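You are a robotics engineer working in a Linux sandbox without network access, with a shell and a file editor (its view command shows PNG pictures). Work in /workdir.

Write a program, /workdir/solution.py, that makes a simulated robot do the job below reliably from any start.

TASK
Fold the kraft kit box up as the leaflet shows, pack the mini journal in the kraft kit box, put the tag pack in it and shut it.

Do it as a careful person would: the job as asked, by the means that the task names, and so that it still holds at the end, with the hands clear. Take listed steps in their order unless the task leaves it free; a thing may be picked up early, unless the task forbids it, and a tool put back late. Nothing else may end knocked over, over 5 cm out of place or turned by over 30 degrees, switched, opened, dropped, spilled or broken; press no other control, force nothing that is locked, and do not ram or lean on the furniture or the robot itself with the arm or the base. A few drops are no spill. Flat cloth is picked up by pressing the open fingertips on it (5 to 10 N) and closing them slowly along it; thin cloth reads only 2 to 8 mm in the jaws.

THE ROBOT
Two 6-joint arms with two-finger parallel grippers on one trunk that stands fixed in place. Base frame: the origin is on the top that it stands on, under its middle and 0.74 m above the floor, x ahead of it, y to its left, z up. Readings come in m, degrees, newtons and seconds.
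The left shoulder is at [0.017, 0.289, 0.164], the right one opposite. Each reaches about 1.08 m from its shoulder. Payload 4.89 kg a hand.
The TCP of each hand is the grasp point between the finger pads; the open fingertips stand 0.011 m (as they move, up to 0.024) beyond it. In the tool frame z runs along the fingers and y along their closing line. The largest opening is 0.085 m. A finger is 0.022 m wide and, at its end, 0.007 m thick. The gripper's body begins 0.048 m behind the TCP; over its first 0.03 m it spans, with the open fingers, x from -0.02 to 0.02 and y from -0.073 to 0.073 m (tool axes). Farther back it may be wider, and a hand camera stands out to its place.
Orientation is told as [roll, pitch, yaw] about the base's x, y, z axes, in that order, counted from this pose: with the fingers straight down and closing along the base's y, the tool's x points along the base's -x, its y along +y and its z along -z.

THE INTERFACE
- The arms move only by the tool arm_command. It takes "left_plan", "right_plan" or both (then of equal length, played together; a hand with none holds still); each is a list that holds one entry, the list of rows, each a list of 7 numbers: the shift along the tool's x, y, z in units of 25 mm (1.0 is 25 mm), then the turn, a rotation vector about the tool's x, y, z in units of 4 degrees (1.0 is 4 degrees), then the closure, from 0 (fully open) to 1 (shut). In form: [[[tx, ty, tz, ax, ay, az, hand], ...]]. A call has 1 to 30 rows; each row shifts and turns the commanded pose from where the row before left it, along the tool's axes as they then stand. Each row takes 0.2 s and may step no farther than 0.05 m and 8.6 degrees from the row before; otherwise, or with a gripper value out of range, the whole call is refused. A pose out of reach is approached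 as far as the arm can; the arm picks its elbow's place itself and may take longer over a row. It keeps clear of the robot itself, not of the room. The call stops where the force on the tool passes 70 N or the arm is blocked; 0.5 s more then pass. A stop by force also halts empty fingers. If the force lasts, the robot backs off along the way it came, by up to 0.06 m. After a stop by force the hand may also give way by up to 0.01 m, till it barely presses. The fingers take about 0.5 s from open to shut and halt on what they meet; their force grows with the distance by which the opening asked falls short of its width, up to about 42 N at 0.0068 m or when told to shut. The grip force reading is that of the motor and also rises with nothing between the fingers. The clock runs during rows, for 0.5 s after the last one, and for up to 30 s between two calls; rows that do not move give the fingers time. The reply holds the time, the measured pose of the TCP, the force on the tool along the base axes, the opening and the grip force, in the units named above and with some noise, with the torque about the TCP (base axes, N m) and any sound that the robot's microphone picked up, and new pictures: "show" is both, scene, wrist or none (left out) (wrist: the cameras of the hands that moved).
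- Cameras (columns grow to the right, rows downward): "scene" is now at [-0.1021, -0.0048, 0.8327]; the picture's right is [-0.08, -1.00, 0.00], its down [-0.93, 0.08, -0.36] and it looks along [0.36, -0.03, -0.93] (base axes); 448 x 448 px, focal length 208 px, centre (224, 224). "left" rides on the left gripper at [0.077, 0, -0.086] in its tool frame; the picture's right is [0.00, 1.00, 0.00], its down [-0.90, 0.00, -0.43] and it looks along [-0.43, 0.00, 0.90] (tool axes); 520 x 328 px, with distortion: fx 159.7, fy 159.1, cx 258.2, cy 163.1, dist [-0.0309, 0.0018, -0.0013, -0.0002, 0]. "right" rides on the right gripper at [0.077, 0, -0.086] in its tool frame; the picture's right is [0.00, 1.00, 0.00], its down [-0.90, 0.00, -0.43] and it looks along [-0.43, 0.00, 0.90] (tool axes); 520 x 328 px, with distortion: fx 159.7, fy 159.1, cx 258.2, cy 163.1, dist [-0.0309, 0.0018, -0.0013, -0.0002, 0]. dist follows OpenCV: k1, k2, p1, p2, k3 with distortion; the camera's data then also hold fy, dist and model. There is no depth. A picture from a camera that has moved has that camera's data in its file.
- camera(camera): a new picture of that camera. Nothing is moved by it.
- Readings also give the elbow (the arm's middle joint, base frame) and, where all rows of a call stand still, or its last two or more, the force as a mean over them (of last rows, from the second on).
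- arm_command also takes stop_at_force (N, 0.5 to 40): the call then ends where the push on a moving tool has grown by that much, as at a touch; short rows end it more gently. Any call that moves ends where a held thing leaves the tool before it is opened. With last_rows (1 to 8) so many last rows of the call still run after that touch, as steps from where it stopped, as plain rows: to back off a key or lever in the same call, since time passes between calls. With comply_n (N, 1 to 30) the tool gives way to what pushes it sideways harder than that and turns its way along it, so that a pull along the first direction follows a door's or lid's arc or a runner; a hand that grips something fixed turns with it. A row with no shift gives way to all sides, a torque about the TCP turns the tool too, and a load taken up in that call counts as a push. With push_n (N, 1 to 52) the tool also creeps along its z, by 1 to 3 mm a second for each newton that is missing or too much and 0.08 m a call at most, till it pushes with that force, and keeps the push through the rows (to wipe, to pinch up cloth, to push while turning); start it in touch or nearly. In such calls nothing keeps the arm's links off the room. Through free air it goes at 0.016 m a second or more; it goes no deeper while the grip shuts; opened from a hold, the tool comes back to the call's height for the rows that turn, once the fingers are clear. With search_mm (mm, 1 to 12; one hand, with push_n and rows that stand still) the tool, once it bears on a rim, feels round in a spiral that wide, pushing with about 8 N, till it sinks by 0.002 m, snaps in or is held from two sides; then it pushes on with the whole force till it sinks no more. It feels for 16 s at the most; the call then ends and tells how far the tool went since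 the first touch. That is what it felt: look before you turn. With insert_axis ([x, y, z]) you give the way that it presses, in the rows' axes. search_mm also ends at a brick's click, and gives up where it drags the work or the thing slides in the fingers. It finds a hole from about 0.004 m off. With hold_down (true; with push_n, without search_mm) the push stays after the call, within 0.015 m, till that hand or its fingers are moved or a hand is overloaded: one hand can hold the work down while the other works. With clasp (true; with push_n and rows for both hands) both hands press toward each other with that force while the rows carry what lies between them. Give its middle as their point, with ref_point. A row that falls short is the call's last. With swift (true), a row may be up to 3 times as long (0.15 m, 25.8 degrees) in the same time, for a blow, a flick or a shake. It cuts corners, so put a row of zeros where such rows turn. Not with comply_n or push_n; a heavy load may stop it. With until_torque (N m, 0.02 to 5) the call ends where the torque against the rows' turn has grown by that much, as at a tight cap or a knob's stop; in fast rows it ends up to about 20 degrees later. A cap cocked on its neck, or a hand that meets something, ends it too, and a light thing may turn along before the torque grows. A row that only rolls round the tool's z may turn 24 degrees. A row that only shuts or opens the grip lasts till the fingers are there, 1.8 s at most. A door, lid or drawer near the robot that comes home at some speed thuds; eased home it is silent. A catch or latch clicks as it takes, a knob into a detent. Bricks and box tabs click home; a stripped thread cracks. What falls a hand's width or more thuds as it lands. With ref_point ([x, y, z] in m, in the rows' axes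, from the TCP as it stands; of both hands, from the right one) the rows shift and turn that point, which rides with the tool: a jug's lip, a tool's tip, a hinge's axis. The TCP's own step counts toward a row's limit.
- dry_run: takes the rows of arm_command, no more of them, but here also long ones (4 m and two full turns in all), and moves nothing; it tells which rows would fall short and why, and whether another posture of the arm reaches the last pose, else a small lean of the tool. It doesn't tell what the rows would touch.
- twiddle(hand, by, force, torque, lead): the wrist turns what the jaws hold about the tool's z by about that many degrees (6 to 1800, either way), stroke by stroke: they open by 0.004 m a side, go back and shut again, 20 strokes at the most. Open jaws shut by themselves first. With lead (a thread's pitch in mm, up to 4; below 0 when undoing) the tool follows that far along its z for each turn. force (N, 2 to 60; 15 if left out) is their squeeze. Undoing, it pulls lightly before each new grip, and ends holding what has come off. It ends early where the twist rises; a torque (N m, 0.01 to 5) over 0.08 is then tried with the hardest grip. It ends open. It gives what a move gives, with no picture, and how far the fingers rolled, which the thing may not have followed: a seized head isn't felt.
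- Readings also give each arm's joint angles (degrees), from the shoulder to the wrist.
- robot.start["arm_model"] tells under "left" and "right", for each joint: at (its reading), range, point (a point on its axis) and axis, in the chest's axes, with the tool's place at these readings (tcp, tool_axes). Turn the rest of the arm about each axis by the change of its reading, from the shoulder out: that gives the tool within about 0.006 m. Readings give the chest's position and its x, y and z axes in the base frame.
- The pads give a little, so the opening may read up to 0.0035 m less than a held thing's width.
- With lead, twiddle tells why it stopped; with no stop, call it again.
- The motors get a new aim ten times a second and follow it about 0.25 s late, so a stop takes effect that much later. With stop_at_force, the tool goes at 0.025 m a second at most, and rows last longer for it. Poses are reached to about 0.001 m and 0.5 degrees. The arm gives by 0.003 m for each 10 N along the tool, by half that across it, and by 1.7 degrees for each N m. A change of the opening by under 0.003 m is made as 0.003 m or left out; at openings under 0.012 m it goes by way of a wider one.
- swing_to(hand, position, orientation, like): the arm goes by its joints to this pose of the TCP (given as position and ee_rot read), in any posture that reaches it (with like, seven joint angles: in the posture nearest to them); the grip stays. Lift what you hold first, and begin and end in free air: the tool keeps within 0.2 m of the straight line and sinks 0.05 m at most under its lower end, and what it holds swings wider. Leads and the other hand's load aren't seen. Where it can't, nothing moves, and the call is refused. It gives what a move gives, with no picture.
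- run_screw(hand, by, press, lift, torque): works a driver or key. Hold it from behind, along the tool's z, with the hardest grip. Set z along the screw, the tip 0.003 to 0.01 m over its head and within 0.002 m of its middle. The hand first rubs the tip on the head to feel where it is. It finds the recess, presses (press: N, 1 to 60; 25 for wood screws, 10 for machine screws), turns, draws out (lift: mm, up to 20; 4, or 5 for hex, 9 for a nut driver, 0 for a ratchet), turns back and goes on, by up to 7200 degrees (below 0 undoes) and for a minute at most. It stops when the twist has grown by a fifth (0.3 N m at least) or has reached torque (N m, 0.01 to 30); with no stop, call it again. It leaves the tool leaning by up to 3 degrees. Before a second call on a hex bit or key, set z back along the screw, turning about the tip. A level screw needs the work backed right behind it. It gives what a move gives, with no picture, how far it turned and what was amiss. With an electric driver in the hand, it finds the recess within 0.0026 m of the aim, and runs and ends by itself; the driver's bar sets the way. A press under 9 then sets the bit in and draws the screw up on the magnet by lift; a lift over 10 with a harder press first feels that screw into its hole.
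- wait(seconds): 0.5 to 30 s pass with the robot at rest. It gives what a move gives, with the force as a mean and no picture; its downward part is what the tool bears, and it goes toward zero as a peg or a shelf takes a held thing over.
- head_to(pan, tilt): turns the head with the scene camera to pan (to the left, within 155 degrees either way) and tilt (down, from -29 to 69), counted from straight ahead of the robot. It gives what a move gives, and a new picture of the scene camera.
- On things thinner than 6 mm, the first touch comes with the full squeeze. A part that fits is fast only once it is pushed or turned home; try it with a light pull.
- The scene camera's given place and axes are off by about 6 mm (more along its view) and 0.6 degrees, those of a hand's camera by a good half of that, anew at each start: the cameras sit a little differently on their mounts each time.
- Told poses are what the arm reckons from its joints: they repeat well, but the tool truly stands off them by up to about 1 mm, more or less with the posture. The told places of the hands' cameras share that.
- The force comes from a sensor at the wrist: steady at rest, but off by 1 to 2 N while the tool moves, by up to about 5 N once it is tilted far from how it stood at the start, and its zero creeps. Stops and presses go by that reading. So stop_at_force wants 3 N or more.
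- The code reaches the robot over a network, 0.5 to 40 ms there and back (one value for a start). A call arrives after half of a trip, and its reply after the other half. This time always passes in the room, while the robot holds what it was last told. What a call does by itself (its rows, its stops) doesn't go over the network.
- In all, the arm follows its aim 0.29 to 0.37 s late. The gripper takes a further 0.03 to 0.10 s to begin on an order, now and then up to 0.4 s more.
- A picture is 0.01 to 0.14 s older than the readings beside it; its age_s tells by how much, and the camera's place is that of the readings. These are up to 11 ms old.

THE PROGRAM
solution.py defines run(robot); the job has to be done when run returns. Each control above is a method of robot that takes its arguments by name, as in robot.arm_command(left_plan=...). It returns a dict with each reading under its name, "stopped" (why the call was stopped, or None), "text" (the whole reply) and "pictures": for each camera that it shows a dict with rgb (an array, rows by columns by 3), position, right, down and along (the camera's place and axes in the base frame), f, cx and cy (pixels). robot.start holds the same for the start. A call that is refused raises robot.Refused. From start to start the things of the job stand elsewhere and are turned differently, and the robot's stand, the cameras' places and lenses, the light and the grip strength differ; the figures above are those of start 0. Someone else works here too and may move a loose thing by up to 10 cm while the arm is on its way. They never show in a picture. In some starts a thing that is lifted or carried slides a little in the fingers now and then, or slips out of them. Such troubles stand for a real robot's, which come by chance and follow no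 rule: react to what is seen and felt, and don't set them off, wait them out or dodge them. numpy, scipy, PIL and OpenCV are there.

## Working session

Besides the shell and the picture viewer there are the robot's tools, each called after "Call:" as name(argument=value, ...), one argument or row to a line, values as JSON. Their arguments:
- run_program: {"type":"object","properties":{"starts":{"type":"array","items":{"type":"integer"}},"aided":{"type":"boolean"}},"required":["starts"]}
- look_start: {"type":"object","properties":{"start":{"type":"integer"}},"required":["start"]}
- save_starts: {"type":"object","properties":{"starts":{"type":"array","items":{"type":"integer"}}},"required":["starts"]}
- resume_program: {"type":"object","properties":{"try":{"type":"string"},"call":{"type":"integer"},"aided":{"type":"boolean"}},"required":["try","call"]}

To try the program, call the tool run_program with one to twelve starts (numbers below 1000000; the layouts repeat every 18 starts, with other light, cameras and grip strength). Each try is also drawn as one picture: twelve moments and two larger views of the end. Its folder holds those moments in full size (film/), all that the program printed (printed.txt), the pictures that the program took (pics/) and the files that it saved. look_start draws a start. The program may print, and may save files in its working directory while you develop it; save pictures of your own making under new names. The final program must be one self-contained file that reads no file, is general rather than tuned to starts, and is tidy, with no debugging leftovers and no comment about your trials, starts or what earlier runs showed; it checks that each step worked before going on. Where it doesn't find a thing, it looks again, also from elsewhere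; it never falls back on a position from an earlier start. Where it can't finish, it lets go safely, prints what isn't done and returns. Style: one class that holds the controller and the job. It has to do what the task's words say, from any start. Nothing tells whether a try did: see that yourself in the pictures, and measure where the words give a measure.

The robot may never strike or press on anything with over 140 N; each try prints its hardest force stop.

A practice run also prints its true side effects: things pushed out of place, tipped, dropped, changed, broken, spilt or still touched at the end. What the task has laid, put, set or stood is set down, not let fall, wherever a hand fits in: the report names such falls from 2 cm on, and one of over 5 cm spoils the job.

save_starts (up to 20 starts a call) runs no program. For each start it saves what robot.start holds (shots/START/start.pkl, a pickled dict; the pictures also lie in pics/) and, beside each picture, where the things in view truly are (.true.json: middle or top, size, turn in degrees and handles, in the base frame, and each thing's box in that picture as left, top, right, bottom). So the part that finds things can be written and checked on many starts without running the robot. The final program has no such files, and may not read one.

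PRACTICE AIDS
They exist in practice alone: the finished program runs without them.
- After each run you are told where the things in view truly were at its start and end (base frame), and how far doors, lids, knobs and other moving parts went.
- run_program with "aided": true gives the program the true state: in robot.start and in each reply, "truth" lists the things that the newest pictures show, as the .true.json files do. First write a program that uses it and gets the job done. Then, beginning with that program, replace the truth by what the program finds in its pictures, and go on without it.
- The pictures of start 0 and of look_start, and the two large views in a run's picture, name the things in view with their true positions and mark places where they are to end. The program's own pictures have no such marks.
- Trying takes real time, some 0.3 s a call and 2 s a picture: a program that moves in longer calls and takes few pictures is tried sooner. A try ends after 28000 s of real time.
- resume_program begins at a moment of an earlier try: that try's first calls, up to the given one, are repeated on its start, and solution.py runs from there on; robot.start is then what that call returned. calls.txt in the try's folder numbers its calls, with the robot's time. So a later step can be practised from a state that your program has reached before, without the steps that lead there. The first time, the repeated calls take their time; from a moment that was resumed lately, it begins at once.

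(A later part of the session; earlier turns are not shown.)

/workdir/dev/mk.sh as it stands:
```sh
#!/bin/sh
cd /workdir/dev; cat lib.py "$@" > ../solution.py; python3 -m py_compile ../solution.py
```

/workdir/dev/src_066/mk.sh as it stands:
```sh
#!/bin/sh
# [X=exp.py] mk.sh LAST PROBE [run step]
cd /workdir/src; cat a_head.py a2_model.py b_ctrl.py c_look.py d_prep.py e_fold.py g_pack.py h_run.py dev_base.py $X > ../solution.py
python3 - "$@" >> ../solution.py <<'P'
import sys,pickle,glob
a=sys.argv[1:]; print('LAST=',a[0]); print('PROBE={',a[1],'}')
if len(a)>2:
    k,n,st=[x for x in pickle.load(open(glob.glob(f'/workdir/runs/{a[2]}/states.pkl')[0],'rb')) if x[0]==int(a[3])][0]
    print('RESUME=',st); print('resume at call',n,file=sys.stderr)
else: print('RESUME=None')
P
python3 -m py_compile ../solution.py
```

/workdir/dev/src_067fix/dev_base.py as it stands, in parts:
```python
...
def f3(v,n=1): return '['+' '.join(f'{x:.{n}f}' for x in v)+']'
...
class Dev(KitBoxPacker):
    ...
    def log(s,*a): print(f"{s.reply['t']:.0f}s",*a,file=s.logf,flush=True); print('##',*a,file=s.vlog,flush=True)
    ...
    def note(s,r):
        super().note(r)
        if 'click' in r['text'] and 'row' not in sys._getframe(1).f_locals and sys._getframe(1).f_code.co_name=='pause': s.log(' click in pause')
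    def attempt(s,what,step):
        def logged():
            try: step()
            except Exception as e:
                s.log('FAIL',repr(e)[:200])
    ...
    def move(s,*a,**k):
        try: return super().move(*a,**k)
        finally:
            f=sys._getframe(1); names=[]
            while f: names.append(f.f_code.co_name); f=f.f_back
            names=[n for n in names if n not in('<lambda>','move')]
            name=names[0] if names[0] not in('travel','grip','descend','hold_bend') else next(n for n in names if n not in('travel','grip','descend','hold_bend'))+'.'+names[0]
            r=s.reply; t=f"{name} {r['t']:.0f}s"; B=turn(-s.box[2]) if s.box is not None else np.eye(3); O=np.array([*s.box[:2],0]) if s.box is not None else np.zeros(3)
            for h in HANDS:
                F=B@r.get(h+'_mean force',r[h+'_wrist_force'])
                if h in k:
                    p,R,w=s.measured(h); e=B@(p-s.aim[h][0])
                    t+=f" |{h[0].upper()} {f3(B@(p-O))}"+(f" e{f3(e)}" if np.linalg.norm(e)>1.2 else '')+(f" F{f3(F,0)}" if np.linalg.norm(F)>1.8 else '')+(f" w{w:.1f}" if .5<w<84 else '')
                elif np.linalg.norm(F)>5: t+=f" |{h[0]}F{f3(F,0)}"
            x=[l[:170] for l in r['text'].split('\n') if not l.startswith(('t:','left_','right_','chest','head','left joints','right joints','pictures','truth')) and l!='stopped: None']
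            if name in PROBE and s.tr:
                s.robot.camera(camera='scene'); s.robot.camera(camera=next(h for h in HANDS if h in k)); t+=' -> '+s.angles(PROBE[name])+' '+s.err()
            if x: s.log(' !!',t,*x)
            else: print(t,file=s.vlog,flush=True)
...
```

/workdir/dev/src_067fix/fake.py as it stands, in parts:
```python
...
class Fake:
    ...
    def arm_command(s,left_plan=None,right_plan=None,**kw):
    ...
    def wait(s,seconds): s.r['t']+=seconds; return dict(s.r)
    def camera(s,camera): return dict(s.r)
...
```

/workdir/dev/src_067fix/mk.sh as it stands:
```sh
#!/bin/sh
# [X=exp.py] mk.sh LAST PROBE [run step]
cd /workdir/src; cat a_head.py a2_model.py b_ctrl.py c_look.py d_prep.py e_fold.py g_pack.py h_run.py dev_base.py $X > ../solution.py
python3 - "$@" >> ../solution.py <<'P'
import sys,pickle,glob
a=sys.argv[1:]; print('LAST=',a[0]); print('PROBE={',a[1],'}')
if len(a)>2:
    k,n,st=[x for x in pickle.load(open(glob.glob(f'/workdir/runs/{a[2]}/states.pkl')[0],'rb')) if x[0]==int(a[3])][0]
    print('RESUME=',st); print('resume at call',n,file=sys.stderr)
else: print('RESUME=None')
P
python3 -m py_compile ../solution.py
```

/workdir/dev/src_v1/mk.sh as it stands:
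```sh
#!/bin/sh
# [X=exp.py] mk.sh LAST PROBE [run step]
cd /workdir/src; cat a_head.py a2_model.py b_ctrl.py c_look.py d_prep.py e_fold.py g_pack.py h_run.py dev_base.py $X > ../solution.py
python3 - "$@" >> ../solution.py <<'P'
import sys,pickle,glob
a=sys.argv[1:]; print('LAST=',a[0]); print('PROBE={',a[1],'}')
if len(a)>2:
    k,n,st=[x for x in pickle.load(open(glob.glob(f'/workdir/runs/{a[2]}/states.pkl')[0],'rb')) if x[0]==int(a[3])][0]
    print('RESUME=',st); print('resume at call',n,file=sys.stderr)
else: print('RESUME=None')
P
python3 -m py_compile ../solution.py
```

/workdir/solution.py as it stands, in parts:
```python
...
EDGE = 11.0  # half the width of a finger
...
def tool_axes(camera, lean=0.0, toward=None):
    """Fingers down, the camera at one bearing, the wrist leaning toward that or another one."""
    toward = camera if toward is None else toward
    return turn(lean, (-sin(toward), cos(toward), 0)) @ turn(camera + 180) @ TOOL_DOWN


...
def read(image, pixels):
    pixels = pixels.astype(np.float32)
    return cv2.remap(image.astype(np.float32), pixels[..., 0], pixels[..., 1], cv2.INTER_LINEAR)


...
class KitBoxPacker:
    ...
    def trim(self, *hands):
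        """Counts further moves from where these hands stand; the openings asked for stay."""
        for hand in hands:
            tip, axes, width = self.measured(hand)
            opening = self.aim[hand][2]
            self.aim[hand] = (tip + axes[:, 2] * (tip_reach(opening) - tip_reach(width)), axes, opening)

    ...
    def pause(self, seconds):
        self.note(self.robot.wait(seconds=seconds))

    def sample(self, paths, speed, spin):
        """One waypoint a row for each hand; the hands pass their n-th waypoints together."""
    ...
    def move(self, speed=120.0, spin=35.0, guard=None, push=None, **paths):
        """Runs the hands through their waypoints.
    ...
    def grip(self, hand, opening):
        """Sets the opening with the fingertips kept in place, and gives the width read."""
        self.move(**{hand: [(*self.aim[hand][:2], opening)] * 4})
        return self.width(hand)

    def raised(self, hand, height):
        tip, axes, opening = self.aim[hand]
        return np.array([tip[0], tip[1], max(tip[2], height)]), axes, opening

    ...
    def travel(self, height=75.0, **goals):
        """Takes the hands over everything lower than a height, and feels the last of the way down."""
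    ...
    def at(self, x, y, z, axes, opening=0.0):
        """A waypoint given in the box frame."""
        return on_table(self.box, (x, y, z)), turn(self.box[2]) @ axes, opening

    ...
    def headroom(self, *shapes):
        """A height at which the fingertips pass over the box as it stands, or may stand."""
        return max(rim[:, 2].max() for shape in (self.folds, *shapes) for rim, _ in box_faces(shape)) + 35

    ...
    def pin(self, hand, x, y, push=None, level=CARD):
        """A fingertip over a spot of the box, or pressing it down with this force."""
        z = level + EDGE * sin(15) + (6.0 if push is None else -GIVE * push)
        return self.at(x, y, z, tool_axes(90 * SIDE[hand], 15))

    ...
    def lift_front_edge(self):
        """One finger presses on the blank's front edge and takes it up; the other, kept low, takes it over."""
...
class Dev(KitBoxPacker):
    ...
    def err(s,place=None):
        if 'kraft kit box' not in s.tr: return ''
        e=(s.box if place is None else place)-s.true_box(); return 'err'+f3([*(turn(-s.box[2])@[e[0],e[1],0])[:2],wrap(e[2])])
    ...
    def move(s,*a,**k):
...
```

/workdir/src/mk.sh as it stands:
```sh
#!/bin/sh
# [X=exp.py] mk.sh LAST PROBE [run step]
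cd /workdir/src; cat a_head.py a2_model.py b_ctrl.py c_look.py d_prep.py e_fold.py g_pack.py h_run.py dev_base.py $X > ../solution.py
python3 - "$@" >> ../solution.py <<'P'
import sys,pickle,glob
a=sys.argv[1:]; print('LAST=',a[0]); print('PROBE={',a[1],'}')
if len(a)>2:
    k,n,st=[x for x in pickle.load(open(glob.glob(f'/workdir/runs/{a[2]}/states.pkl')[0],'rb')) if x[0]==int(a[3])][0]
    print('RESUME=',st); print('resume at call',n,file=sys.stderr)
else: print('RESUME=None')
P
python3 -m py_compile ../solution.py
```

```bash
cd /workdir/src; python3 - <<'E'
s=open('dev_base.py').read()
s=s.replace('''        super().note(r)
''','''        super().note(r)
        if 'left the tool' in (r['stopped'] or ''):
            f=sys._getframe(1); names=[]
            while f: names.append(f.f_code.co_name+':'+str(f.f_lineno)); f=f.f_back
            s.log(' LEFT',r['stopped'][11:32],[n for n in names if not n.startswith(('move','grip','travel','<l'))][0])
''')
s=s.replace("'pictures','truth'))","'pictures','truth','stops so far'))")
open('dev_base.py','w').write(s)
E
cat > x6.py <<'E'
class Dev(Dev):
    def fold(self,*a):
        print(self.reply['text'][:1500])
        raise SystemError
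E
X=x6.py sh mk.sh 6 "" 070_start218 6; echo "ONCE=True" >> ../solution.py; cd ../runs; for d in 062_* 070_*; do python3 - $d <<'E'
import sys,re
d=sys.argv[1]; L=[l for l in open(d+'/log.txt') if re.search(r'\[\d+\] call',l)]
c=[int(re.search(r'call (\d+)',l)[1]) for l in L]; print(d,[b-a for a,b in zip(c,c[1:])][1:])
E
done
```

```text
062_start100 [12, 12, 11, 11, 9, 20, 26, 22, 11, 12, 12, 27, 24, 24, 25]
062_start101 [12, 12, 11, 11, 9, 20, 27, 22, 11, 12, 12, 27, 24, 24, 24]
062_start102 [12, 12, 11, 11, 9, 19, 26, 22, 11, 12, 12, 27, 24, 40, 24]
062_start104 [12, 12, 11, 11, 9, 20, 25, 22, 11, 12, 12, 27, 24, 24, 25]
062_start107 [12, 12, 11, 11, 9, 21, 33, 22, 11, 12, 12, 27, 24, 24, 25]
062_start97 [12, 12, 11, 11, 9, 20, 31, 22, 11, 12, 12, 27, 24, 24, 24]
070_start211 [12, 12, 11, 11, 9, 20, 25, 22, 11, 17, 24, 24, 29, 24, 25, 8, 25]
070_start218 [12, 12, 11, 11, 9]
070_start221 [12, 12, 11, 11, 9, 20, 25, 22, 11, 17, 24, 24, 29, 24, 24, 8, 25]
070_start228 [12, 12, 11, 11, 9, 20, 27, 22, 11, 17, 24, 24, 29, 24, 24, 8, 25]resume at call 121
```

Call:
resume_program(
  try="070_start218",
  call=132,
  aided=false,
)

```text
start 218: the program ran to its end; ended at 278 s after 0 calls; force stops 0; side effects: kit box is still touched; kit box inner is still touched; picture: runs/073_start218/film.png
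truly, at the start (base frame, m): kraft kit box middle [0.195, 0.011, 0.002], turned 102.0 degrees; mini journal middle [0.194, -0.279, 0.009], turned 28.0 degrees; kraft kit box inside top [0.194, 0.011, 0.003], turned 102.0 degrees; tag pack middle [0.209, 0.187, 0.008], turned -54.0 degrees; kraft kit box inner wall middle [0.326, 0.04, 0.002], turned to 0.0 degrees (shut 90.0, open 0.0); kraft kit box wall top middle [0.305, 0.035, 0.002], turned to -0.0 degrees (shut 90.0, open 0.0); kraft kit box right front ear middle [0.261, 0.134, 0.002], turned to 0.0 degrees (shut 90.0, open 0.0); kraft kit box front wall middle [0.282, 0.03, 0.002], turned to -0.0 degrees (shut 90.0, open 0.0); kraft kit box left front ear middle [0.306, -0.073, 0.002], turned to 0.0 degrees (shut 90.0, open 0.0); kraft kit box right side middle [0.173, 0.115, 0.002], turned to 0.0 degrees (shut 90.0, open 0.0)
truly, at the end (base frame, m): kraft kit box middle [0.201, 0.029, 0.002], turned 54.0 degrees; mini journal middle [0.301, -0.274, 0.009], turned 11.0 degrees; kraft kit box inside top [0.2, 0.03, 0.003], turned 54.0 degrees; tag pack middle [0.304, 0.274, 0.008], turned -28.0 degrees; kraft kit box inner wall middle [0.26, -0.015, 0.064], turned to 4.3 degrees (shut 90.0, open 0.0); kraft kit box right side middle [0.253, 0.099, 0.021], turned to 86.5 degrees (shut 90.0, open 0.0); kraft kit box wall top middle [0.266, -0.019, 0.042], turned to 32.1 degrees (shut 90.0, open 0.0); kraft kit box front wall middle [0.262, -0.016, 0.02], turned to 72.4 degrees (shut 90.0, open 0.0); kraft kit box right back ear middle [0.188, 0.157, 0.02], turned to -21.6 degrees (shut 90.0, open 0.0); kraft kit box back wall middle [0.13, 0.081, 0.002], turned to 0.1 degrees (shut 90.0, open 0.0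); kraft kit box right front ear middle [0.293, 0.04, 0.022], turned to 87.2 degrees (shut 90.0, open 0.0); kraft kit box left front ear middle [0.217, -0.062, 0.023], turned to 87.1 degrees (shut 90.0, open 0.0); kraft kit box left side middle [0.149, -0.042, 0.021], turned to 86.0 degrees (shut 90.0, open 0.0); kraft kit box left back ear middle [0.075, 0.003, 0.02], turned to -20.8 degrees (shut 90.0, open 0.0); kraft kit box lid middle [0.062, 0.131, 0.002], turned to -0.1 degrees (shut 90.0, open 0.0); kraft kit box right lid wing middle [0.118, 0.21, 0.002], turned to -0.0 degrees (shut 90.0, open 0.0)
truly, parts that move: kraft kit box inner wall turns from 90 (shut) to 0 (open) degrees: 0 at the start, 0 to 4.3 on the way, 4.3 at the end; kraft kit box wall top turns from 90 (shut) to 0 (open) degrees: -0 at the start, -0 to 32.1 on the way, 32.1 at the end; kraft kit box right front ear turns from 90 (shut) to 0 (open) degrees: 0 at the start, 0 to 87.2 on the way, 87.2 at the end; kraft kit box front wall turns from 90 (shut) to 0 (open) degrees: -0 at the start, -0 to 72.4 on the way, 72.4 at the end; kraft kit box left front ear turns from 90 (shut) to 0 (open) degrees: 0 at the start, 0 to 87.1 on the way, 87.1 at the end; kraft kit box right side turns from 90 (shut) to 0 (open) degrees: 0 at the start, 0 to 86.5 on the way, 86.5 at the end; kraft kit box right back ear turns from 90 (shut) to 0 (open) degrees: -21.6 at the start, -21.6 to -21.6 on the way, -21.6 at the end; kraft kit box back wall turns from 90 (shut) to 0 (open) degrees: 0.1 at the start, 0.1 to 0.1 on the way, 0.1 at the end
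t: 277.7
left_position: [0.2139, 0.0827, 0.0288]
left_ee_rot: [0.3, -15.1, -125.6]
left_wrist_force: [0.4, 2.2, 5.6]
left_wrist_torque: [-0.18, 0.09, 0.02]
left_width: 0.0
left_grasp_force: 28.1
left_joint angles: [33.4, -0.3, 0.0, 146.6, 146.0, 74.9, -92.2]
left_elbow: [0.0541, 0.4152, 0.5888]
right_position: [0.2604, -0.0309, 0.0953]
right_ee_rot: [0.2, 0.1, 144.9]
right_wrist_force: [1.1, -1.5, 1.8]
right_wrist_torque: [0.02, 0.01, 0.02]
right_width: 0.0
right_grasp_force: 27.8
right_joint angles: [45.0, 2.2, 0.0, 127.6, 129.6, 90.2, -99.9]
right_elbow: [0.0669, -0.4029, 0.5889]
right joints allow a turn about the tool's z of: [270.0, -70.0]
chest position: [-0.0001, -0.0, 0.1641]
chest axes: [[1.0, -0.0001, 0.0001], [0.0001, 1.0, 0.0], [-0.0001, 0.0, 1.0]]
head pan, tilt: [-20.9, 68.8]
stopped in row 11 (right hand): the held thing left the tool; the commanded pose is now the measured one
```

```bash
cd /workdir/src; cat > x6.py <<'E'
class Dev(Dev):
    def raise_front_wall(self):
        def finger(*spots):
            return [self.at(x + EDGE, -15, z, tool_axes(0)) for x, z in spots]
        self.travel(height=self.headroom(), left=self.pin("left", -35, 45))
        self.move(speed=15.0, left=[self.pin("left", -35, 45, push=10)])
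        for rows in (5,10):
            self.note(self.robot.arm_command(left_plan=[[[0,0,0,0,0,0,1]]*rows],push_n=33,hold_down=True))
            print(self.reply['t'],self.reply['left_wrist_force'],self.reply['left_position'],self.reply['text'].split('head pan')[1])
        self.travel(right=self.pin("right", 0, -60))
        for k in range(2):
            self.move(speed=15.0, right=[self.pin("right", 0, -60, push=15)])
            self.pause(1)
            print(self.reply['t'],self.reply['left_wrist_force'],self.reply['right_wrist_force'],self.reply['text'].split('head pan')[1])
            self.note(self.robot.arm_command(right_plan=[[[0,0,-.2,0,0,0,1]]*5]))
            print(self.reply['t'],self.reply['left_wrist_force'],self.reply['text'].split('head pan')[1])
            self.trim('right')
        self.move(right=[self.raised('right',70)])
        self.lift_front_edge()
        path=self.sample({'right':finger((94, 61), (76, 68), (68, 72), (54, 70), (54, 70))},40,35)['right']
        self.note(self.robot.arm_command(right_plan=[self.rows('right',path)]))
        print(self.reply['t'],self.reply['left_wrist_force'],self.reply['left_position'],self.reply['text'].split('head pan')[1])
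        self.robot.camera(camera='scene'); print(self.err())
        raise SystemError
E
X=x6.py sh mk.sh 6 "" 070_start218 6; echo "ONCE=True" >> ../solution.py
```

```text
resume at call 121
```

Call:
resume_program(
  try="070_start218",
  call=121,
  aided=true,
)

```text
start 218: the program ran to its end; ended at 295 s after 23 calls; force stops 0; side effects: kit box is still touched; kit box inner is still touched; picture: runs/074_start218/film.png
truly, at the start (base frame, m): kraft kit box middle [0.195, 0.011, 0.002], turned 102.0 degrees; mini journal middle [0.194, -0.279, 0.009], turned 28.0 degrees; kraft kit box inside top [0.194, 0.011, 0.003], turned 102.0 degrees; tag pack middle [0.209, 0.187, 0.008], turned -54.0 degrees; kraft kit box inner wall middle [0.326, 0.04, 0.002], turned to 0.0 degrees (shut 90.0, open 0.0); kraft kit box wall top middle [0.305, 0.035, 0.002], turned to -0.0 degrees (shut 90.0, open 0.0); kraft kit box right front ear middle [0.261, 0.134, 0.002], turned to 0.0 degrees (shut 90.0, open 0.0); kraft kit box front wall middle [0.282, 0.03, 0.002], turned to -0.0 degrees (shut 90.0, open 0.0); kraft kit box left front ear middle [0.306, -0.073, 0.002], turned to 0.0 degrees (shut 90.0, open 0.0); kraft kit box right side middle [0.173, 0.115, 0.002], turned to 0.0 degrees (shut 90.0, open 0.0)
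truly, at the end (base frame, m): kraft kit box middle [0.212, 0.019, 0.001], turned 54.0 degrees; mini journal middle [0.301, -0.274, 0.009], turned 11.0 degrees; kraft kit box inside top [0.21, 0.02, 0.003], turned 54.0 degrees; tag pack middle [0.304, 0.274, 0.008], turned -28.0 degrees; kraft kit box inner wall middle [0.259, -0.014, 0.062], turned to 5.8 degrees (shut 90.0, open 0.0); kraft kit box right side middle [0.263, 0.091, 0.021], turned to 86.5 degrees (shut 90.0, open 0.0); kraft kit box wall top middle [0.269, -0.022, 0.044], turned to 33.8 degrees (shut 90.0, open 0.0); kraft kit box right back ear middle [0.197, 0.147, 0.02], turned to -21.6 degrees (shut 90.0, open 0.0); kraft kit box front wall middle [0.269, -0.022, 0.021], turned to 85.5 degrees (shut 90.0, open 0.0); kraft kit box back wall middle [0.14, 0.071, 0.002], turned to 0.3 degrees (shut 90.0, open 0.0); kraft kit box left front ear middle [0.228, -0.071, 0.023], turned to 88.9 degrees (shut 90.0, open 0.0); kraft kit box right front ear middle [0.302, 0.032, 0.022], turned to 89.0 degrees (shut 90.0, open 0.0); kraft kit box left side middle [0.161, -0.052, 0.021], turned to 86.0 degrees (shut 90.0, open 0.0); kraft kit box lid middle [0.072, 0.119, 0.002], turned to -0.1 degrees (shut 90.0, open 0.0); kraft kit box right lid wing middle [0.126, 0.199, 0.002], turned to -0.0 degrees (shut 90.0, open 0.0); kraft kit box left back ear middle [0.086, -0.008, 0.02], turned to -20.8 degrees (shut 90.0, open 0.0)
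truly, parts that move: kraft kit box inner wall turns from 90 (shut) to 0 (open) degrees: 0 at the start, 0 to 13.3 on the way, 5.8 at the end; kraft kit box wall top turns from 90 (shut) to 0 (open) degrees: -0 at the start, -0.1 to 46.6 on the way, 33.8 at the end; kraft kit box right front ear turns from 90 (shut) to 0 (open) degrees: 0 at the start, 0 to 89 on the way, 89 at the end; kraft kit box front wall turns from 90 (shut) to 0 (open) degrees: -0 at the start, -0 to 85.5 on the way, 85.5 at the end; kraft kit box left front ear turns from 90 (shut) to 0 (open) degrees: 0 at the start, 0 to 88.9 on the way, 88.9 at the end; kraft kit box right side turns from 90 (shut) to 0 (open) degrees: 0 at the start, 0 to 87.9 on the way, 86.5 at the end; kraft kit box left side turns from 90 (shut) to 0 (open) degrees: 87.7 at the start, 86 to 87.7 on the way, 86 at the end; kraft kit box right back ear turns from 90 (shut) to 0 (open) degrees: -21.6 at the start, -21.6 to -21.6 on the way, -21.6 at the end
257.7 [-1.6, 10.3, 32.2] [0.2135, 0.0829, 0.0282] , tilt: [-20.9, 68.8]
260.3 [-1.9, 9.6, 31.6] [0.2136, 0.0826, 0.0282] , tilt: [-20.9, 68.8]
267.6 [-1.2, 9.2, 31.8] [-1.3, -2.2, 9.4] , tilt: [-20.9, 68.8]
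269.2 [-1.1, 8.7, 31.9] , tilt: [-20.9, 68.8]
273.2 [-1.2, 8.4, 31.7] [-2.2, -4.4, 8.4] , tilt: [-20.9, 68.8]
274.8 [-0.7, 8.1, 31.8] , tilt: [-20.9, 68.8]
295.3 [-1.8, 6.4, 32.1] [0.2134, 0.0812, 0.0281] , tilt: [-20.9, 68.8]
err[-1.2 1.6 0.1]
```

```bash
cd /workdir/src; cat > x6.py <<'E'
class Dev(Dev):
    def raise_front_wall(self):
        self.travel(height=self.headroom(), left=self.pin("left", -35, 45))
        self.move(speed=15.0, left=[self.pin("left", -35, 45, push=10)])
        self.note(self.robot.arm_command(left_plan=[[[0,0,0,0,0,0,1]]*5],push_n=33,hold_down=True))
        P=lambda: print(self.reply['t'],self.reply['left_wrist_force'],self.reply['right_wrist_force'],self.reply['right_width'],self.reply['stopped'])
        P()
        for op in (2.0,0.0):
            self.travel(right=self.at(-30,-87,35,tool_axes(180),20))
            self.grip('right',op); P()
            self.note(self.robot.arm_command(right_plan=[[[0,0,-.15,0,0,0,1-op/85]]*8])); P()
            self.trim('right'); self.pause(1); P()
            if self.reply['right_width']<.001: break
            self.grip('right',20)
        raise SystemError
E
X=x6.py sh mk.sh 6 "" 070_start218 6; echo "ONCE=True" >> ../solution.py
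```

```text
resume at call 121
```

Call:
resume_program(
  try="070_start218",
  call=121,
  aided=false,
)

```text
start 218: the program ran to its end; ended at 290 s after 23 calls; force stops 1, the hardest at 70 N; side effects: none; picture: runs/075_start218/film.png
truly, at the start (base frame, m): kraft kit box middle [0.195, 0.011, 0.002], turned 102.0 degrees; mini journal middle [0.194, -0.279, 0.009], turned 28.0 degrees; kraft kit box inside top [0.194, 0.011, 0.003], turned 102.0 degrees; tag pack middle [0.209, 0.187, 0.008], turned -54.0 degrees; kraft kit box inner wall middle [0.326, 0.04, 0.002], turned to 0.0 degrees (shut 90.0, open 0.0); kraft kit box wall top middle [0.305, 0.035, 0.002], turned to -0.0 degrees (shut 90.0, open 0.0); kraft kit box right front ear middle [0.261, 0.134, 0.002], turned to 0.0 degrees (shut 90.0, open 0.0); kraft kit box front wall middle [0.282, 0.03, 0.002], turned to -0.0 degrees (shut 90.0, open 0.0); kraft kit box left front ear middle [0.306, -0.073, 0.002], turned to 0.0 degrees (shut 90.0, open 0.0); kraft kit box right side middle [0.173, 0.115, 0.002], turned to 0.0 degrees (shut 90.0, open 0.0)
truly, at the end (base frame, m): kraft kit box middle [0.211, 0.022, 0.002], turned 55.0 degrees; mini journal middle [0.301, -0.274, 0.009], turned 11.0 degrees; kraft kit box inside top [0.21, 0.023, 0.003], turned 55.0 degrees; tag pack middle [0.304, 0.274, 0.008], turned -28.0 degrees; kraft kit box right back ear middle [0.196, 0.15, 0.021], turned to -21.6 degrees (shut 90.0, open 0.0); kraft kit box right side middle [0.262, 0.093, 0.021], turned to 87.6 degrees (shut 90.0, open 0.0); kraft kit box right lid wing middle [0.125, 0.202, 0.002], turned to 0.5 degrees (shut 90.0, open 0.0); kraft kit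 box left front ear middle [0.229, -0.072, 0.025], turned to 83.7 degrees (shut 90.0, open 0.0); kraft kit box inner wall middle [0.321, -0.056, 0.002], turned to 0.0 degrees (shut 90.0, open 0.0); kraft kit box right front ear middle [0.303, 0.034, 0.022], turned to 84.4 degrees (shut 90.0, open 0.0); kraft kit box wall top middle [0.302, -0.043, 0.002], turned to -0.1 degrees (shut 90.0, open 0.0); kraft kit box front wall middle [0.284, -0.029, 0.002], turned to 0.4 degrees (shut 90.0, open 0.0); kraft kit box left side middle [0.159, -0.051, 0.021], turned to 80.1 degrees (shut 90.0, open 0.0); kraft kit box back wall middle [0.139, 0.073, 0.002], turned to 0.2 degrees (shut 90.0, open 0.0); kraft kit box lid middle [0.071, 0.122, 0.002], turned to -0.3 degrees (shut 90.0, open 0.0); kraft kit box lid flap middle [0.006, 0.167, 0.002], turned to -0.0 degrees (shut 90.0, open 0.0)
truly, parts that move: kraft kit box inner wall turns from 90 (shut) to 0 (open) degrees: 0 at the start, 0 to 0 on the way, 0 at the end; kraft kit box wall top turns from 90 (shut) to 0 (open) degrees: -0 at the start, -0.1 to -0 on the way, -0.1 at the end; kraft kit box right front ear turns from 90 (shut) to 0 (open) degrees: 0 at the start, 0 to 84.4 on the way, 84.4 at the end; kraft kit box front wall turns from 90 (shut) to 0 (open) degrees: -0 at the start, -0 to 0.9 on the way, 0.4 at the end; kraft kit box left front ear turns from 90 (shut) to 0 (open) degrees: 0 at the start, 0 to 83.7 on the way, 83.7 at the end; kraft kit box right side turns from 90 (shut) to 0 (open) degrees: 0 at the start, 0 to 87.9 on the way, 87.6 at the end; kraft kit box left side turns from 90 (shut) to 0 (open) degrees: 87.7 at the start, 77.9 to 91.2 on the way, 80.1 at the end; kraft kit box right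 back ear turns from 90 (shut) to 0 (open) degrees: -21.6 at the start, -21.6 to -21.6 on the way, -21.6 at the end
257.7 [-1.6, 10.3, 32.2] [0.1, 0.1, -0.3] 0.0852 None
265.2 [-1.6, 8.5, 32.3] [0.9, -0.7, 0.0] 0.0031 None
267.4 [-4.1, 7.7, 34.6] [1.7, 2.1, -13.9] 0.0031 None
269.0 [-4.1, 7.8, 35.2] [0.2, 0.1, -14.2] 0.0031 None
```

```bash
cd /workdir/src; python3 - <<'E'
s=open('x6.py').read()
i=s.index("        for op in")
s=s[:i]+'''        op=2.0
        self.travel(right=self.at(-20,-87,37,tool_axes(180),20))
        self.grip('right',op); P()
        self.note(self.robot.arm_command(right_plan=[[[.15,0,-.05,0,0,0,1-op/85]]*12])); P()
        self.pause(1); P()
        self.note(self.robot.arm_command(right_plan=[[[0,0,-.15,0,0,0,1-op/85]]*5])); P()
        raise SystemError
'''
open('x6.py','w').write(s)
E
X=x6.py sh mk.sh 6 "" 070_start218 6; echo "ONCE=True" >> ../solution.py
```

```text
resume at call 121
```

Call:
resume_program(
  try="070_start218",
  call=121,
  aided=false,
)

```text
start 218: the program ran to its end; ended at 272 s after 10 calls; force stops 0; side effects: kit box is still touched; kit box left side is still touched; picture: runs/076_start218/film.png
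truly, at the start (base frame, m): kraft kit box middle [0.195, 0.011, 0.002], turned 102.0 degrees; mini journal middle [0.194, -0.279, 0.009], turned 28.0 degrees; kraft kit box inside top [0.194, 0.011, 0.003], turned 102.0 degrees; tag pack middle [0.209, 0.187, 0.008], turned -54.0 degrees; kraft kit box inner wall middle [0.326, 0.04, 0.002], turned to 0.0 degrees (shut 90.0, open 0.0); kraft kit box wall top middle [0.305, 0.035, 0.002], turned to -0.0 degrees (shut 90.0, open 0.0); kraft kit box right front ear middle [0.261, 0.134, 0.002], turned to 0.0 degrees (shut 90.0, open 0.0); kraft kit box front wall middle [0.282, 0.03, 0.002], turned to -0.0 degrees (shut 90.0, open 0.0); kraft kit box left front ear middle [0.306, -0.073, 0.002], turned to 0.0 degrees (shut 90.0, open 0.0); kraft kit box right side middle [0.173, 0.115, 0.002], turned to 0.0 degrees (shut 90.0, open 0.0)
truly, at the end (base frame, m): kraft kit box middle [0.191, 0.026, 0.017], turned 40.0 degrees; mini journal middle [0.301, -0.274, 0.009], turned 11.0 degrees; kraft kit box inside top [0.19, 0.028, 0.018], turned 40.0 degrees; tag pack middle [0.304, 0.274, 0.008], turned -28.0 degrees; kraft kit box left side middle [0.125, -0.029, 0.052], turned to 77.1 degrees (shut 90.0, open 0.0); kraft kit box right side middle [0.26, 0.083, 0.021], turned to 87.7 degrees (shut 90.0, open 0.0); kraft kit box right back ear middle [0.21, 0.155, 0.018], turned to -21.6 degrees (shut 90.0, open 0.0); kraft kit box left back ear middle [0.063, 0.033, 0.051], turned to -20.9 degrees (shut 90.0, open 0.0); kraft kit box back wall middle [0.134, 0.095, 0.018], turned to 3.5 degrees (shut 90.0, open 0.0); kraft kit box right front ear middle [0.285, 0.016, 0.026], turned to 84.4 degrees (shut 90.0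, open 0.0); kraft kit box left front ear middle [0.187, -0.066, 0.053], turned to 83.7 degrees (shut 90.0, open 0.0); kraft kit box front wall middle [0.248, -0.042, 0.017], turned to 0.6 degrees (shut 90.0, open 0.0); kraft kit box lid middle [0.082, 0.159, 0.023], turned to 0.2 degrees (shut 90.0, open 0.0); kraft kit box wall top middle [0.262, -0.06, 0.018], turned to -0.1 degrees (shut 90.0, open 0.0); kraft kit box right lid wing middle [0.153, 0.222, 0.006], turned to 0.5 degrees (shut 90.0, open 0.0); kraft kit box left lid wing middle [0.007, 0.101, 0.04], turned to 0.2 degrees (shut 90.0, open 0.0)
truly, parts that move: kraft kit box inner wall turns from 90 (shut) to 0 (open) degrees: 0 at the start, 0 to 0 on the way, 0 at the end; kraft kit box wall top turns from 90 (shut) to 0 (open) degrees: -0 at the start, -0.1 to -0 on the way, -0.1 at the end; kraft kit box right front ear turns from 90 (shut) to 0 (open) degrees: 0 at the start, 0 to 84.4 on the way, 84.4 at the end; kraft kit box front wall turns from 90 (shut) to 0 (open) degrees: -0 at the start, -0 to 0.6 on the way, 0.6 at the end; kraft kit box left front ear turns from 90 (shut) to 0 (open) degrees: 0 at the start, 0 to 83.7 on the way, 83.7 at the end; kraft kit box right side turns from 90 (shut) to 0 (open) degrees: 0 at the start, 0 to 87.9 on the way, 87.7 at the end; kraft kit box left side turns from 90 (shut) to 0 (open) degrees: 87.7 at the start, 77.1 to 91.7 on the way, 77.1 at the end; kraft kit box right back ear turns from 90 (shut) to 0 (open) degrees: -21.6 at the start, -21.6 to -21.6 on the way, -21.6 at the end
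257.7 [-1.6, 10.3, 32.2] [0.1, 0.1, -0.3] 0.0852 None
265.2 [-1.4, 8.1, 31.9] [0.3, 0.1, -0.3] 0.0029 None
268.8 [-13.9, 8.6, 35.2] [6.1, -6.9, -6.3] 0.0079 None
270.4 [-12.3, 8.8, 34.0] [5.8, -6.4, -6.2] 0.0079 None
272.1 [-11.8, 7.1, 35.4] [6.0, -4.8, -6.6] 0.0084 None
```

```bash
cd /workdir/src; python3 - <<'E'
s=open('dev_base.py').read()
s=s.replace("[n for n in names if not n.startswith(('move','grip','travel','<l'))][0])","[n for n in names if not n.startswith(('move','grip','travel','<l'))][0],f3(r['left_wrist_force'],0))")
open('dev_base.py','w').write(s)
E
cat > x6.py <<'E'
class Dev(Dev):
    holding=False
    def hold_base(self):
        self.travel(height=self.headroom(), left=self.pin("left", -35, 45))
        self.move(speed=15.0, left=[self.pin("left", -35, 45, push=10)])
        self.note(self.robot.arm_command(left_plan=[[[0,0,0,0,0,0,1]]*5],push_n=33,hold_down=True))
        self.trim('left'); self.holding=True
    def note(self,r):
        super().note(r)
        if r['stopped'] and self.holding:
            self.robot.camera(camera='scene'); print(r['t'],r['stopped'][:40],r['left_wrist_force'],self.err(),self.robot.wait(seconds=1)['left_wrist_force']); raise SystemError
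    def move(self,*a,**k):
        was=self.holding and 'left' in k
        if was: self.holding=False; self.trim('left'); super().move(speed=40,left=[self.raised('left',20)]); self.trim('left')
        return super().move(*a,**k)
E
X=x6.py sh mk.sh 7 "" 070_start228 6; echo "ONCE=True" >> ../solution.py
```

```text
resume at call 125
```

Call:
resume_program(
  try="070_start228",
  call=125,
  aided=true,
)

```text
start 228: the program ran to its end; ended at 284 s after 14 calls; force stops 0; side effects: kit box is still touched; kit box inner is still touched; picture: runs/077_start228/film.png
truly, at the start (base frame, m): kraft kit box middle [0.22, 0.061, 0.002], turned 54.0 degrees; mini journal middle [0.111, -0.19, 0.009], turned 143.0 degrees; kraft kit box inside top [0.218, 0.062, 0.003], turned 54.0 degrees; tag pack middle [0.21, 0.351, 0.008], turned -75.0 degrees; pink t-shirt middle [0.162, 0.775, 0.023], its own corners (two of the hem, then the upper outer ends) [[0.107, 0.823, 0.035], [0.258, 0.825, 0.002], [0.176, 0.679, 0.001], [0.088, 0.806, 0.027]], the middle of its top edge [0.096, 0.82, 0.002], 25% lying open; kraft kit box inner wall middle [0.329, -0.017, 0.002], turned to 0.0 degrees (shut 90.0, open 0.0); kraft kit box right front ear middle [0.354, 0.095, 0.002], turned to -0.0 degrees (shut 90.0, open 0.0); kraft kit box wall top middle [0.31, -0.004, 0.002], turned to -0.0 degrees (shut 90.0, open 0.0); kraft kit box front wall middle [0.292, 0.01, 0.002], turned to -0.0 degrees (shut 90.0, open 0.0); kraft kit box right side middle [0.281, 0.148, 0.002], turned to 0.0 degrees (shut 90.0, open 0.0); kraft kit box left front ear middle [0.231, -0.077, 0.002], turned to 0.0 degrees (shut 90.0, open 0.0); kraft kit box left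 side middle [0.158, -0.025, 0.002], turned to 0.0 degrees (shut 90.0, open 0.0); kraft kit box right back ear middle [0.209, 0.199, 0.002], turned to 0.0 degrees (shut 90.0, open 0.0); kraft kit box back wall middle [0.147, 0.113, 0.002], turned to -0.0 degrees (shut 90.0, open 0.0)
truly, at the end (base frame, m): kraft kit box middle [0.214, 0.021, 0.001], turned 53.0 degrees; mini journal middle [0.302, -0.276, 0.009], turned 106.0 degrees; kraft kit box inside top [0.213, 0.022, 0.003], turned 53.0 degrees; tag pack middle [0.309, 0.29, 0.008], turned -78.0 degrees; kraft kit box inner wall middle [0.27, -0.021, 0.063], turned to 6.0 degrees (shut 90.0, open 0.0); kraft kit box right side middle [0.267, 0.091, 0.021], turned to 86.2 degrees (shut 90.0, open 0.0); kraft kit box wall top middle [0.277, -0.026, 0.043], turned to 33.4 degrees (shut 90.0, open 0.0); kraft kit box front wall middle [0.273, -0.024, 0.021], turned to 74.7 degrees (shut 90.0, open 0.0); kraft kit box back wall middle [0.144, 0.075, 0.002], turned to 0.3 degrees (shut 90.0, open 0.0); kraft kit box left front ear middle [0.229, -0.07, 0.022], turned to 87.5 degrees (shut 90.0, open 0.0); kraft kit box right front ear middle [0.306, 0.031, 0.022], turned to 87.5 degrees (shut 90.0, open 0.0); kraft kit box left side middle [0.161, -0.049, 0.021], turned to 86.5 degrees (shut 90.0, open 0.0); kraft kit box lid middle [0.077, 0.125, 0.002], turned to -0.0 degrees (shut 90.0, open 0.0); kraft kit box right lid wing middle [0.133, 0.203, 0.002], turned to 0.1 degrees (shut 90.0, open 0.0); kraft kit box left lid wing middle [0.017, 0.05, 0.002], turned to -0.0 degrees (shut 90.0, open 0.0); kraft kit box lid flap middle [0.014, 0.173, 0.002], turned to -0.0 degrees (shut 90.0, open 0.0)
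truly, parts that move: kraft kit box inner wall turns from 90 (shut) to 0 (open) degrees: 0 at the start, 0 to 13.8 on the way, 6 at the end; kraft kit box right front ear turns from 90 (shut) to 0 (open) degrees: -0 at the start, -45.5 to 145.6 on the way, 87.5 at the end; kraft kit box wall top turns from 90 (shut) to 0 (open) degrees: -0 at the start, -0.1 to 45.8 on the way, 33.4 at the end; kraft kit box front wall turns from 90 (shut) to 0 (open) degrees: -0 at the start, -0 to 74.7 on the way, 74.7 at the end; kraft kit box right side turns from 90 (shut) to 0 (open) degrees: 0 at the start, 0 to 150.6 on the way, 86.2 at the end; kraft kit box left front ear turns from 90 (shut) to 0 (open) degrees: 0 at the start, -42.4 to 147.6 on the way, 87.5 at the end; kraft kit box left side turns from 90 (shut) to 0 (open) degrees: 0 at the start, 0 to 149.9 on the way, 86.5 at the end; kraft kit box right back ear turns from 90 (shut) to 0 (open) degrees: 0 at the start, -45.4 to 0.3 on the way, -20.7 at the end
282.9 stopped in row 10 (right hand): the held [-5.9, 7.6, 32.4] err[-0.9 0.6 0.1] [-5.5, 7.4, 32.0]
```

```bash
cd /workdir/runs; grep -v "travel\|descend" 077_start228/moves.txt | tail -24 | cut -c1-170; echo; sed -n '/\[7\]/,/\[8\]/p' 070_start228/moves.txt | grep -v "travel\|descend" | cut -c1-170
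```

```text
## [6] call 0 fold the front wall up
hold_base 262s |L [-34.4 45.1 5.0] e[0.6 0.1 2.2] F[-3 -0 6]
lift_front_edge 272s |lF[-6 4 31] |R [168.6 -4.8 0.9] F[-1 1 3] w27.6
lift_front_edge 274s |lF[-6 4 31] |R [167.4 -4.5 1.2] e[3.7 0.5 0.9] F[12 0 2] w27.3
lift_front_edge 276s |lF[-10 3 32] |R [165.3 -4.8 8.4] e[3.0 0.2 0.9] F[11 -1 1] w30.3
lift_front_edge 278s |lF[-10 3 32] |R [165.6 -7.2 8.0] e[3.0 -2.2 0.5] F[13 -6 2] w27.9
lift_front_edge 281s |lF[-10 3 32] |R [128.4 -5.1 53.9] F[5 -3 2] w27.6
##  LEFT row 10 (right hand):  note:1256 [-6 8 32]
##  !! raise_front_wall 283s |lF[-9 3 32] |R [78.7 -15.0 72.5] e[-48.8 -10.0 19.0] F[2 -0 0] stopped in row 10 (right hand): the held thing left the tool; the commanded p
## FAIL SystemError()

## [7] call 145 lock the inner wall
hold_base 310s |L [-35.2 44.5 4.4] e[-0.2 -0.5 9.4] F[-8 -2 29]
roll_inner_wall 314s |lF[-7 -1 28] |R [76.4 -30.5 48.8]
roll_inner_wall 317s |lF[-7 -1 28] |R [41.3 -29.9 48.4] F[3 1 -3] w75.6
roll_inner_wall 319s |lF[-8 -1 29] |R [58.5 -30.4 36.4] e[4.7 -0.4 1.9] F[10 -2 2] w48.9
roll_inner_wall 321s |lF[-8 -1 28] |R [57.7 -30.0 30.4] e[1.0 -0.0 4.4] F[3 -1 7] w45.9
roll_inner_wall 323s |lF[-7 -1 28] |R [60.0 -30.0 12.1] e[-0.7 0.0 -1.9] F[-1 2 0] w26.1
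roll_inner_wall 326s |lF[-5 -1 31] |R [60.8 -30.3 9.5] e[1.1 -0.3 0.5] F[3 -0 3] w23.1
roll_inner_wall 327s |lF[-5 -1 32] |R [64.6 -30.3 9.5] e[1.6 -0.3 0.5] F[6 -3 4] w14.4
roll_inner_wall 330s |L [63.8 70.4 52.1]
roll_inner_wall 331s |L [63.6 70.3 46.8]
roll_inner_wall 334s |R [71.9 -30.2 12.3] e[-1.2 -0.2 0.9] F[0 0 3] w17.7
##  !! roll_inner_wall 336s |L [64.4 70.3 44.0] e[0.4 0.3 11.2] F[-9 -2 31] heard: click, click
roll_inner_wall 340s |lF[-4 -2 27] |R [63.0 -30.2 9.5] w15.6
roll_inner_wall 348s |L [-34.7 90.0 83.8]
leave_wall.grip 350s |R [63.2 -29.9 9.5] w30.3
leave_wall 351s |R [63.2 -30.3 74.1] w30.3
##  look 0.83 F88 moved [0 2 -2] err[-1.5 -0.2 0.2] F89 T88 I91
## [8] call 172 fold the right back ear in
```

```bash
cd /workdir/src; cat t1.py | cut -c1-220; grep -l "drag\|slide" ../dev/e*.py ../dev/st*.py ../dev/src_v1/*.py; grep -n -i -A14 "def place_blank\|def drag\|def slide_blank" ../dev/src_v1/d_prep.py | cut -c1-170 | head -50
```

```text
class Dev(DevBase):
    def find_item(s,name,expected=None):
        hand='left' if expected[1]>0 else 'right'
        s.travel(**{hand:s.resting(hand)}); s.snap(hand,'item'); s.items[name]=s.true_item(name); s.log(name,f3(s.items[name],0),'wanted',f3(expected,0))
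    def survey(s):
        s.travel(height=330,**{h:(np.array([240.,150*SIDE[h],280]),tool_axes(180),85.) for h in HANDS}); s.pause(.5)
        for h in HANDS: s.snap(h,'survey')
        s.snap('scene','survey')
        s.box=s.true_box(); s.log('box',f3(s.box))
        s.items={n:s.true_item(n) for n in ITEM_SIZE}
    def calib(s):
        for h in HANDS:
            for cam,x,y,z in ((90,-30,0,200),(90,60,10,110),(180,0,0,150),(25 if h=='left' else 0,10,0,150)):
                c=cam*SIDE[h]; s.travel(height=120,**{h:s.at(x-45*cos(c),y*SIDE[h]-45*sin(c),z,tool_axes(c),85.)})
                s.pause(0.5); s.snap(h,'calib')
            s.travel(**{h:s.resting(h)})
    def job(s):
        s.survey()
        s.travel(**{h:s.resting(h) for h in HANDS})
        for h in HANDS: s.snap(h,'rest')
        for n in ITEM_SIZE: s.park(n)
        s.drag_box(FRONT_STATION)
        s.travel(**{h:s.resting(h) for h in HANDS})
        s.calib()
        s.log('box',f3(s.true_box()),s.angles())
def run(robot):
    s=Dev(robot); s.shots.append(dict(tag='start',cam='scene',pic=robot.start['pictures']['scene'],truth=robot.start['truth'],box=None,folds={}))
    try: s.job()
    except RuntimeError as e: s.log('FAIL',e)
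../dev/e15.py
../dev/e17.py
../dev/e3.py
../dev/e4.py
../dev/e_fold_v2.py
../dev/st3.py
../dev/src_v1/d_prep.py
../dev/src_v1/e_fold.py
../dev/src_v1/h_run.py
../dev/src_v1/t1.py
```

```bash
cd /workdir/src; wc -l *.py; cat mk.sh mkfinal.sh; cat a_head.py
```

```text
  243 a2_model.py
   96 a_head.py
  158 b_ctrl.py
  115 c_look.py
  115 d_prep.py
  116 dev_base.py
  221 e_fold.py
   30 f1.py
   10 f2.py
   21 f3.py
   64 fake.py
  117 g_pack.py
   66 h_run.py
   29 t1.py
   16 t2.py
   17 v1.py
    8 v10.py
   13 v11.py
   20 v2.py
   31 v3.py
    8 v4.py
   18 v5.py
   17 v6.py
    6 v7.py
   15 v8.py
   12 v9.py
   24 vt.py
   15 x1.py
   29 x2.py
   14 x3.py
   14 x4.py
   12 x5.py
   15 x6.py
 1705 total
#!/bin/sh
# [X=exp.py] mk.sh LAST PROBE [run step]
cd /workdir/src; cat a_head.py a2_model.py b_ctrl.py c_look.py d_prep.py e_fold.py g_pack.py h_run.py dev_base.py $X > ../solution.py
python3 - "$@" >> ../solution.py <<'P'
import sys,pickle,glob
a=sys.argv[1:]; print('LAST=',a[0]); print('PROBE={',a[1],'}')
if len(a)>2:
    k,n,st=[x for x in pickle.load(open(glob.glob(f'/workdir/runs/{a[2]}/states.pkl')[0],'rb')) if x[0]==int(a[3])][0]
    print('RESUME=',st); print('resume at call',n,file=sys.stderr)
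else: print('RESUME=None')
P
python3 -m py_compile ../solution.py
#!/bin/sh
cd /workdir/src; cat a_head.py a2_model.py b_ctrl.py c_look.py d_prep.py e_fold.py g_pack.py h_run.py > ../solution.py; python3 -m py_compile ../solution.py; wc ../solution.py
"""Folds the kraft kit box up, packs the mini journal and the tag pack in it and shuts it.

Lengths are in mm and angles in degrees. The box frame has its origin under the middle of the
box's base, x toward the front wall and z up. A place on the table is (x, y, heading). A hand's
waypoint is (middle of the fingertips, tool axes, opening).
"""
import contextlib
import itertools
import re
from functools import partial
from types import SimpleNamespace

import cv2
import numpy as np
from scipy.optimize import least_squares
from scipy.spatial.transform import Rotation

HANDS = ("left", "right")
SIDE = {"left": 1, "right": -1}
OTHER = {"left": "right", "right": "left"}
UP = np.array([0.0, 0.0, 1.0])

TOOL_DOWN = np.diag([-1.0, 1.0, -1.0])  # tool axes at zero roll, pitch and yaw
ARM_FOOT = {"left": np.array([60.0, 420.0]), "right": np.array([60.0, -420.0])}
NEAREST_WRIST = 278.0  # an arm cannot fold its wrist closer to its foot
WRIST_TO_TIP = 266.0
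WRIST_OFFSET = 134.0  # from the plane in which an arm bends
FULL_OPENING = 85.0
ROW_TIME = 0.2
EDGE = 11.0  # half the width of a finger
GIVE = 0.3  # of an arm, for each newton
WALL_GRIP = 7.5  # an opening that holds the double front wall without crushing it
CARRY = 51.5  # fingertips at this height take a thing just over the walls
HOVER = 1.2  # fingertips at this height clear the table and still meet an edge of the card

# Where the box is worked on: every hand pose there is in reach and clear of the mast.
FRONT_STATION = (210.0, 20.0, -35.0)
BACK_STATION = (310.0, -70.0, -32.0)
PACK_STATION = (285.0, -55.0, -32.0)
FARTHEST_AHEAD = 385.0  # no corner of the blank swings out beyond this
# Pairs of opposite edges by which the blank can be held, while the panel named stands at this angle.
CLAMP_EDGES = [("front wall", 0, (135, 82.2), (135, -82.2)), ("left wing", 0, (-185, 112.9), (-185, -112.9)),
               ("left side", 0, (0, 125.5), (0, -125.5)), ("left side", 0, (116.2, 102), (-112, 102)),
               ("right side", 0, (116.2, -102), (-112, -102)), ("left side", 82, (0, 88), (0, -88))]

ITEM_SEAT = {"mini journal": (-3.0, -33.0), "tag pack": (-3.0, 38.0)}


def cos(angle):
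    return np.cos(np.radians(angle))


def sin(angle):
    return np.sin(np.radians(angle))


def wrap(angle, middle=0.0):
    return (angle - middle + 180.0) % 360.0 - 180.0 + middle


def bearing(vector):
    return np.degrees(np.arctan2(vector[1], vector[0]))


def turn(angle, axis=UP):
    return Rotation.from_rotvec(np.radians(angle) * np.asarray(axis, float)).as_matrix()


def between(first, second, share):
    """The orientation that lies this share of the way from the first to the second."""
    whole = Rotation.from_matrix(first.T @ second).as_rotvec()
    return first @ Rotation.from_rotvec(share * whole).as_matrix()


def tool_axes(camera, lean=0.0, toward=None):
    """Fingers down, the camera at one bearing, the wrist leaning toward that or another one."""
    toward = camera if toward is None else toward
    return turn(lean, (-sin(toward), cos(toward), 0)) @ turn(camera + 180) @ TOOL_DOWN


def tip_reach(opening):
    """How far the fingertips stand beyond the TCP."""
    return np.sqrt(57.0 ** 2 - (opening / 2 - 5.9) ** 2) - 32.7


def wrist_roll_middle(hand, tip, axes):
    """The camera's bearing at which the last joint stands in the middle of its range."""
    out = (tip - axes[:, 2] * WRIST_TO_TIP)[:2] - ARM_FOOT[hand]
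    return bearing(out) + SIDE[hand] * (180 + np.degrees(np.arcsin(min(1.0, WRIST_OFFSET / np.linalg.norm(out)))))


def on_table(place, points):
    """Points given in the frame of a thing, in the robot's frame."""
    return np.asarray(points, float) @ turn(place[2]).T + (place[0], place[1], 0.0)
```

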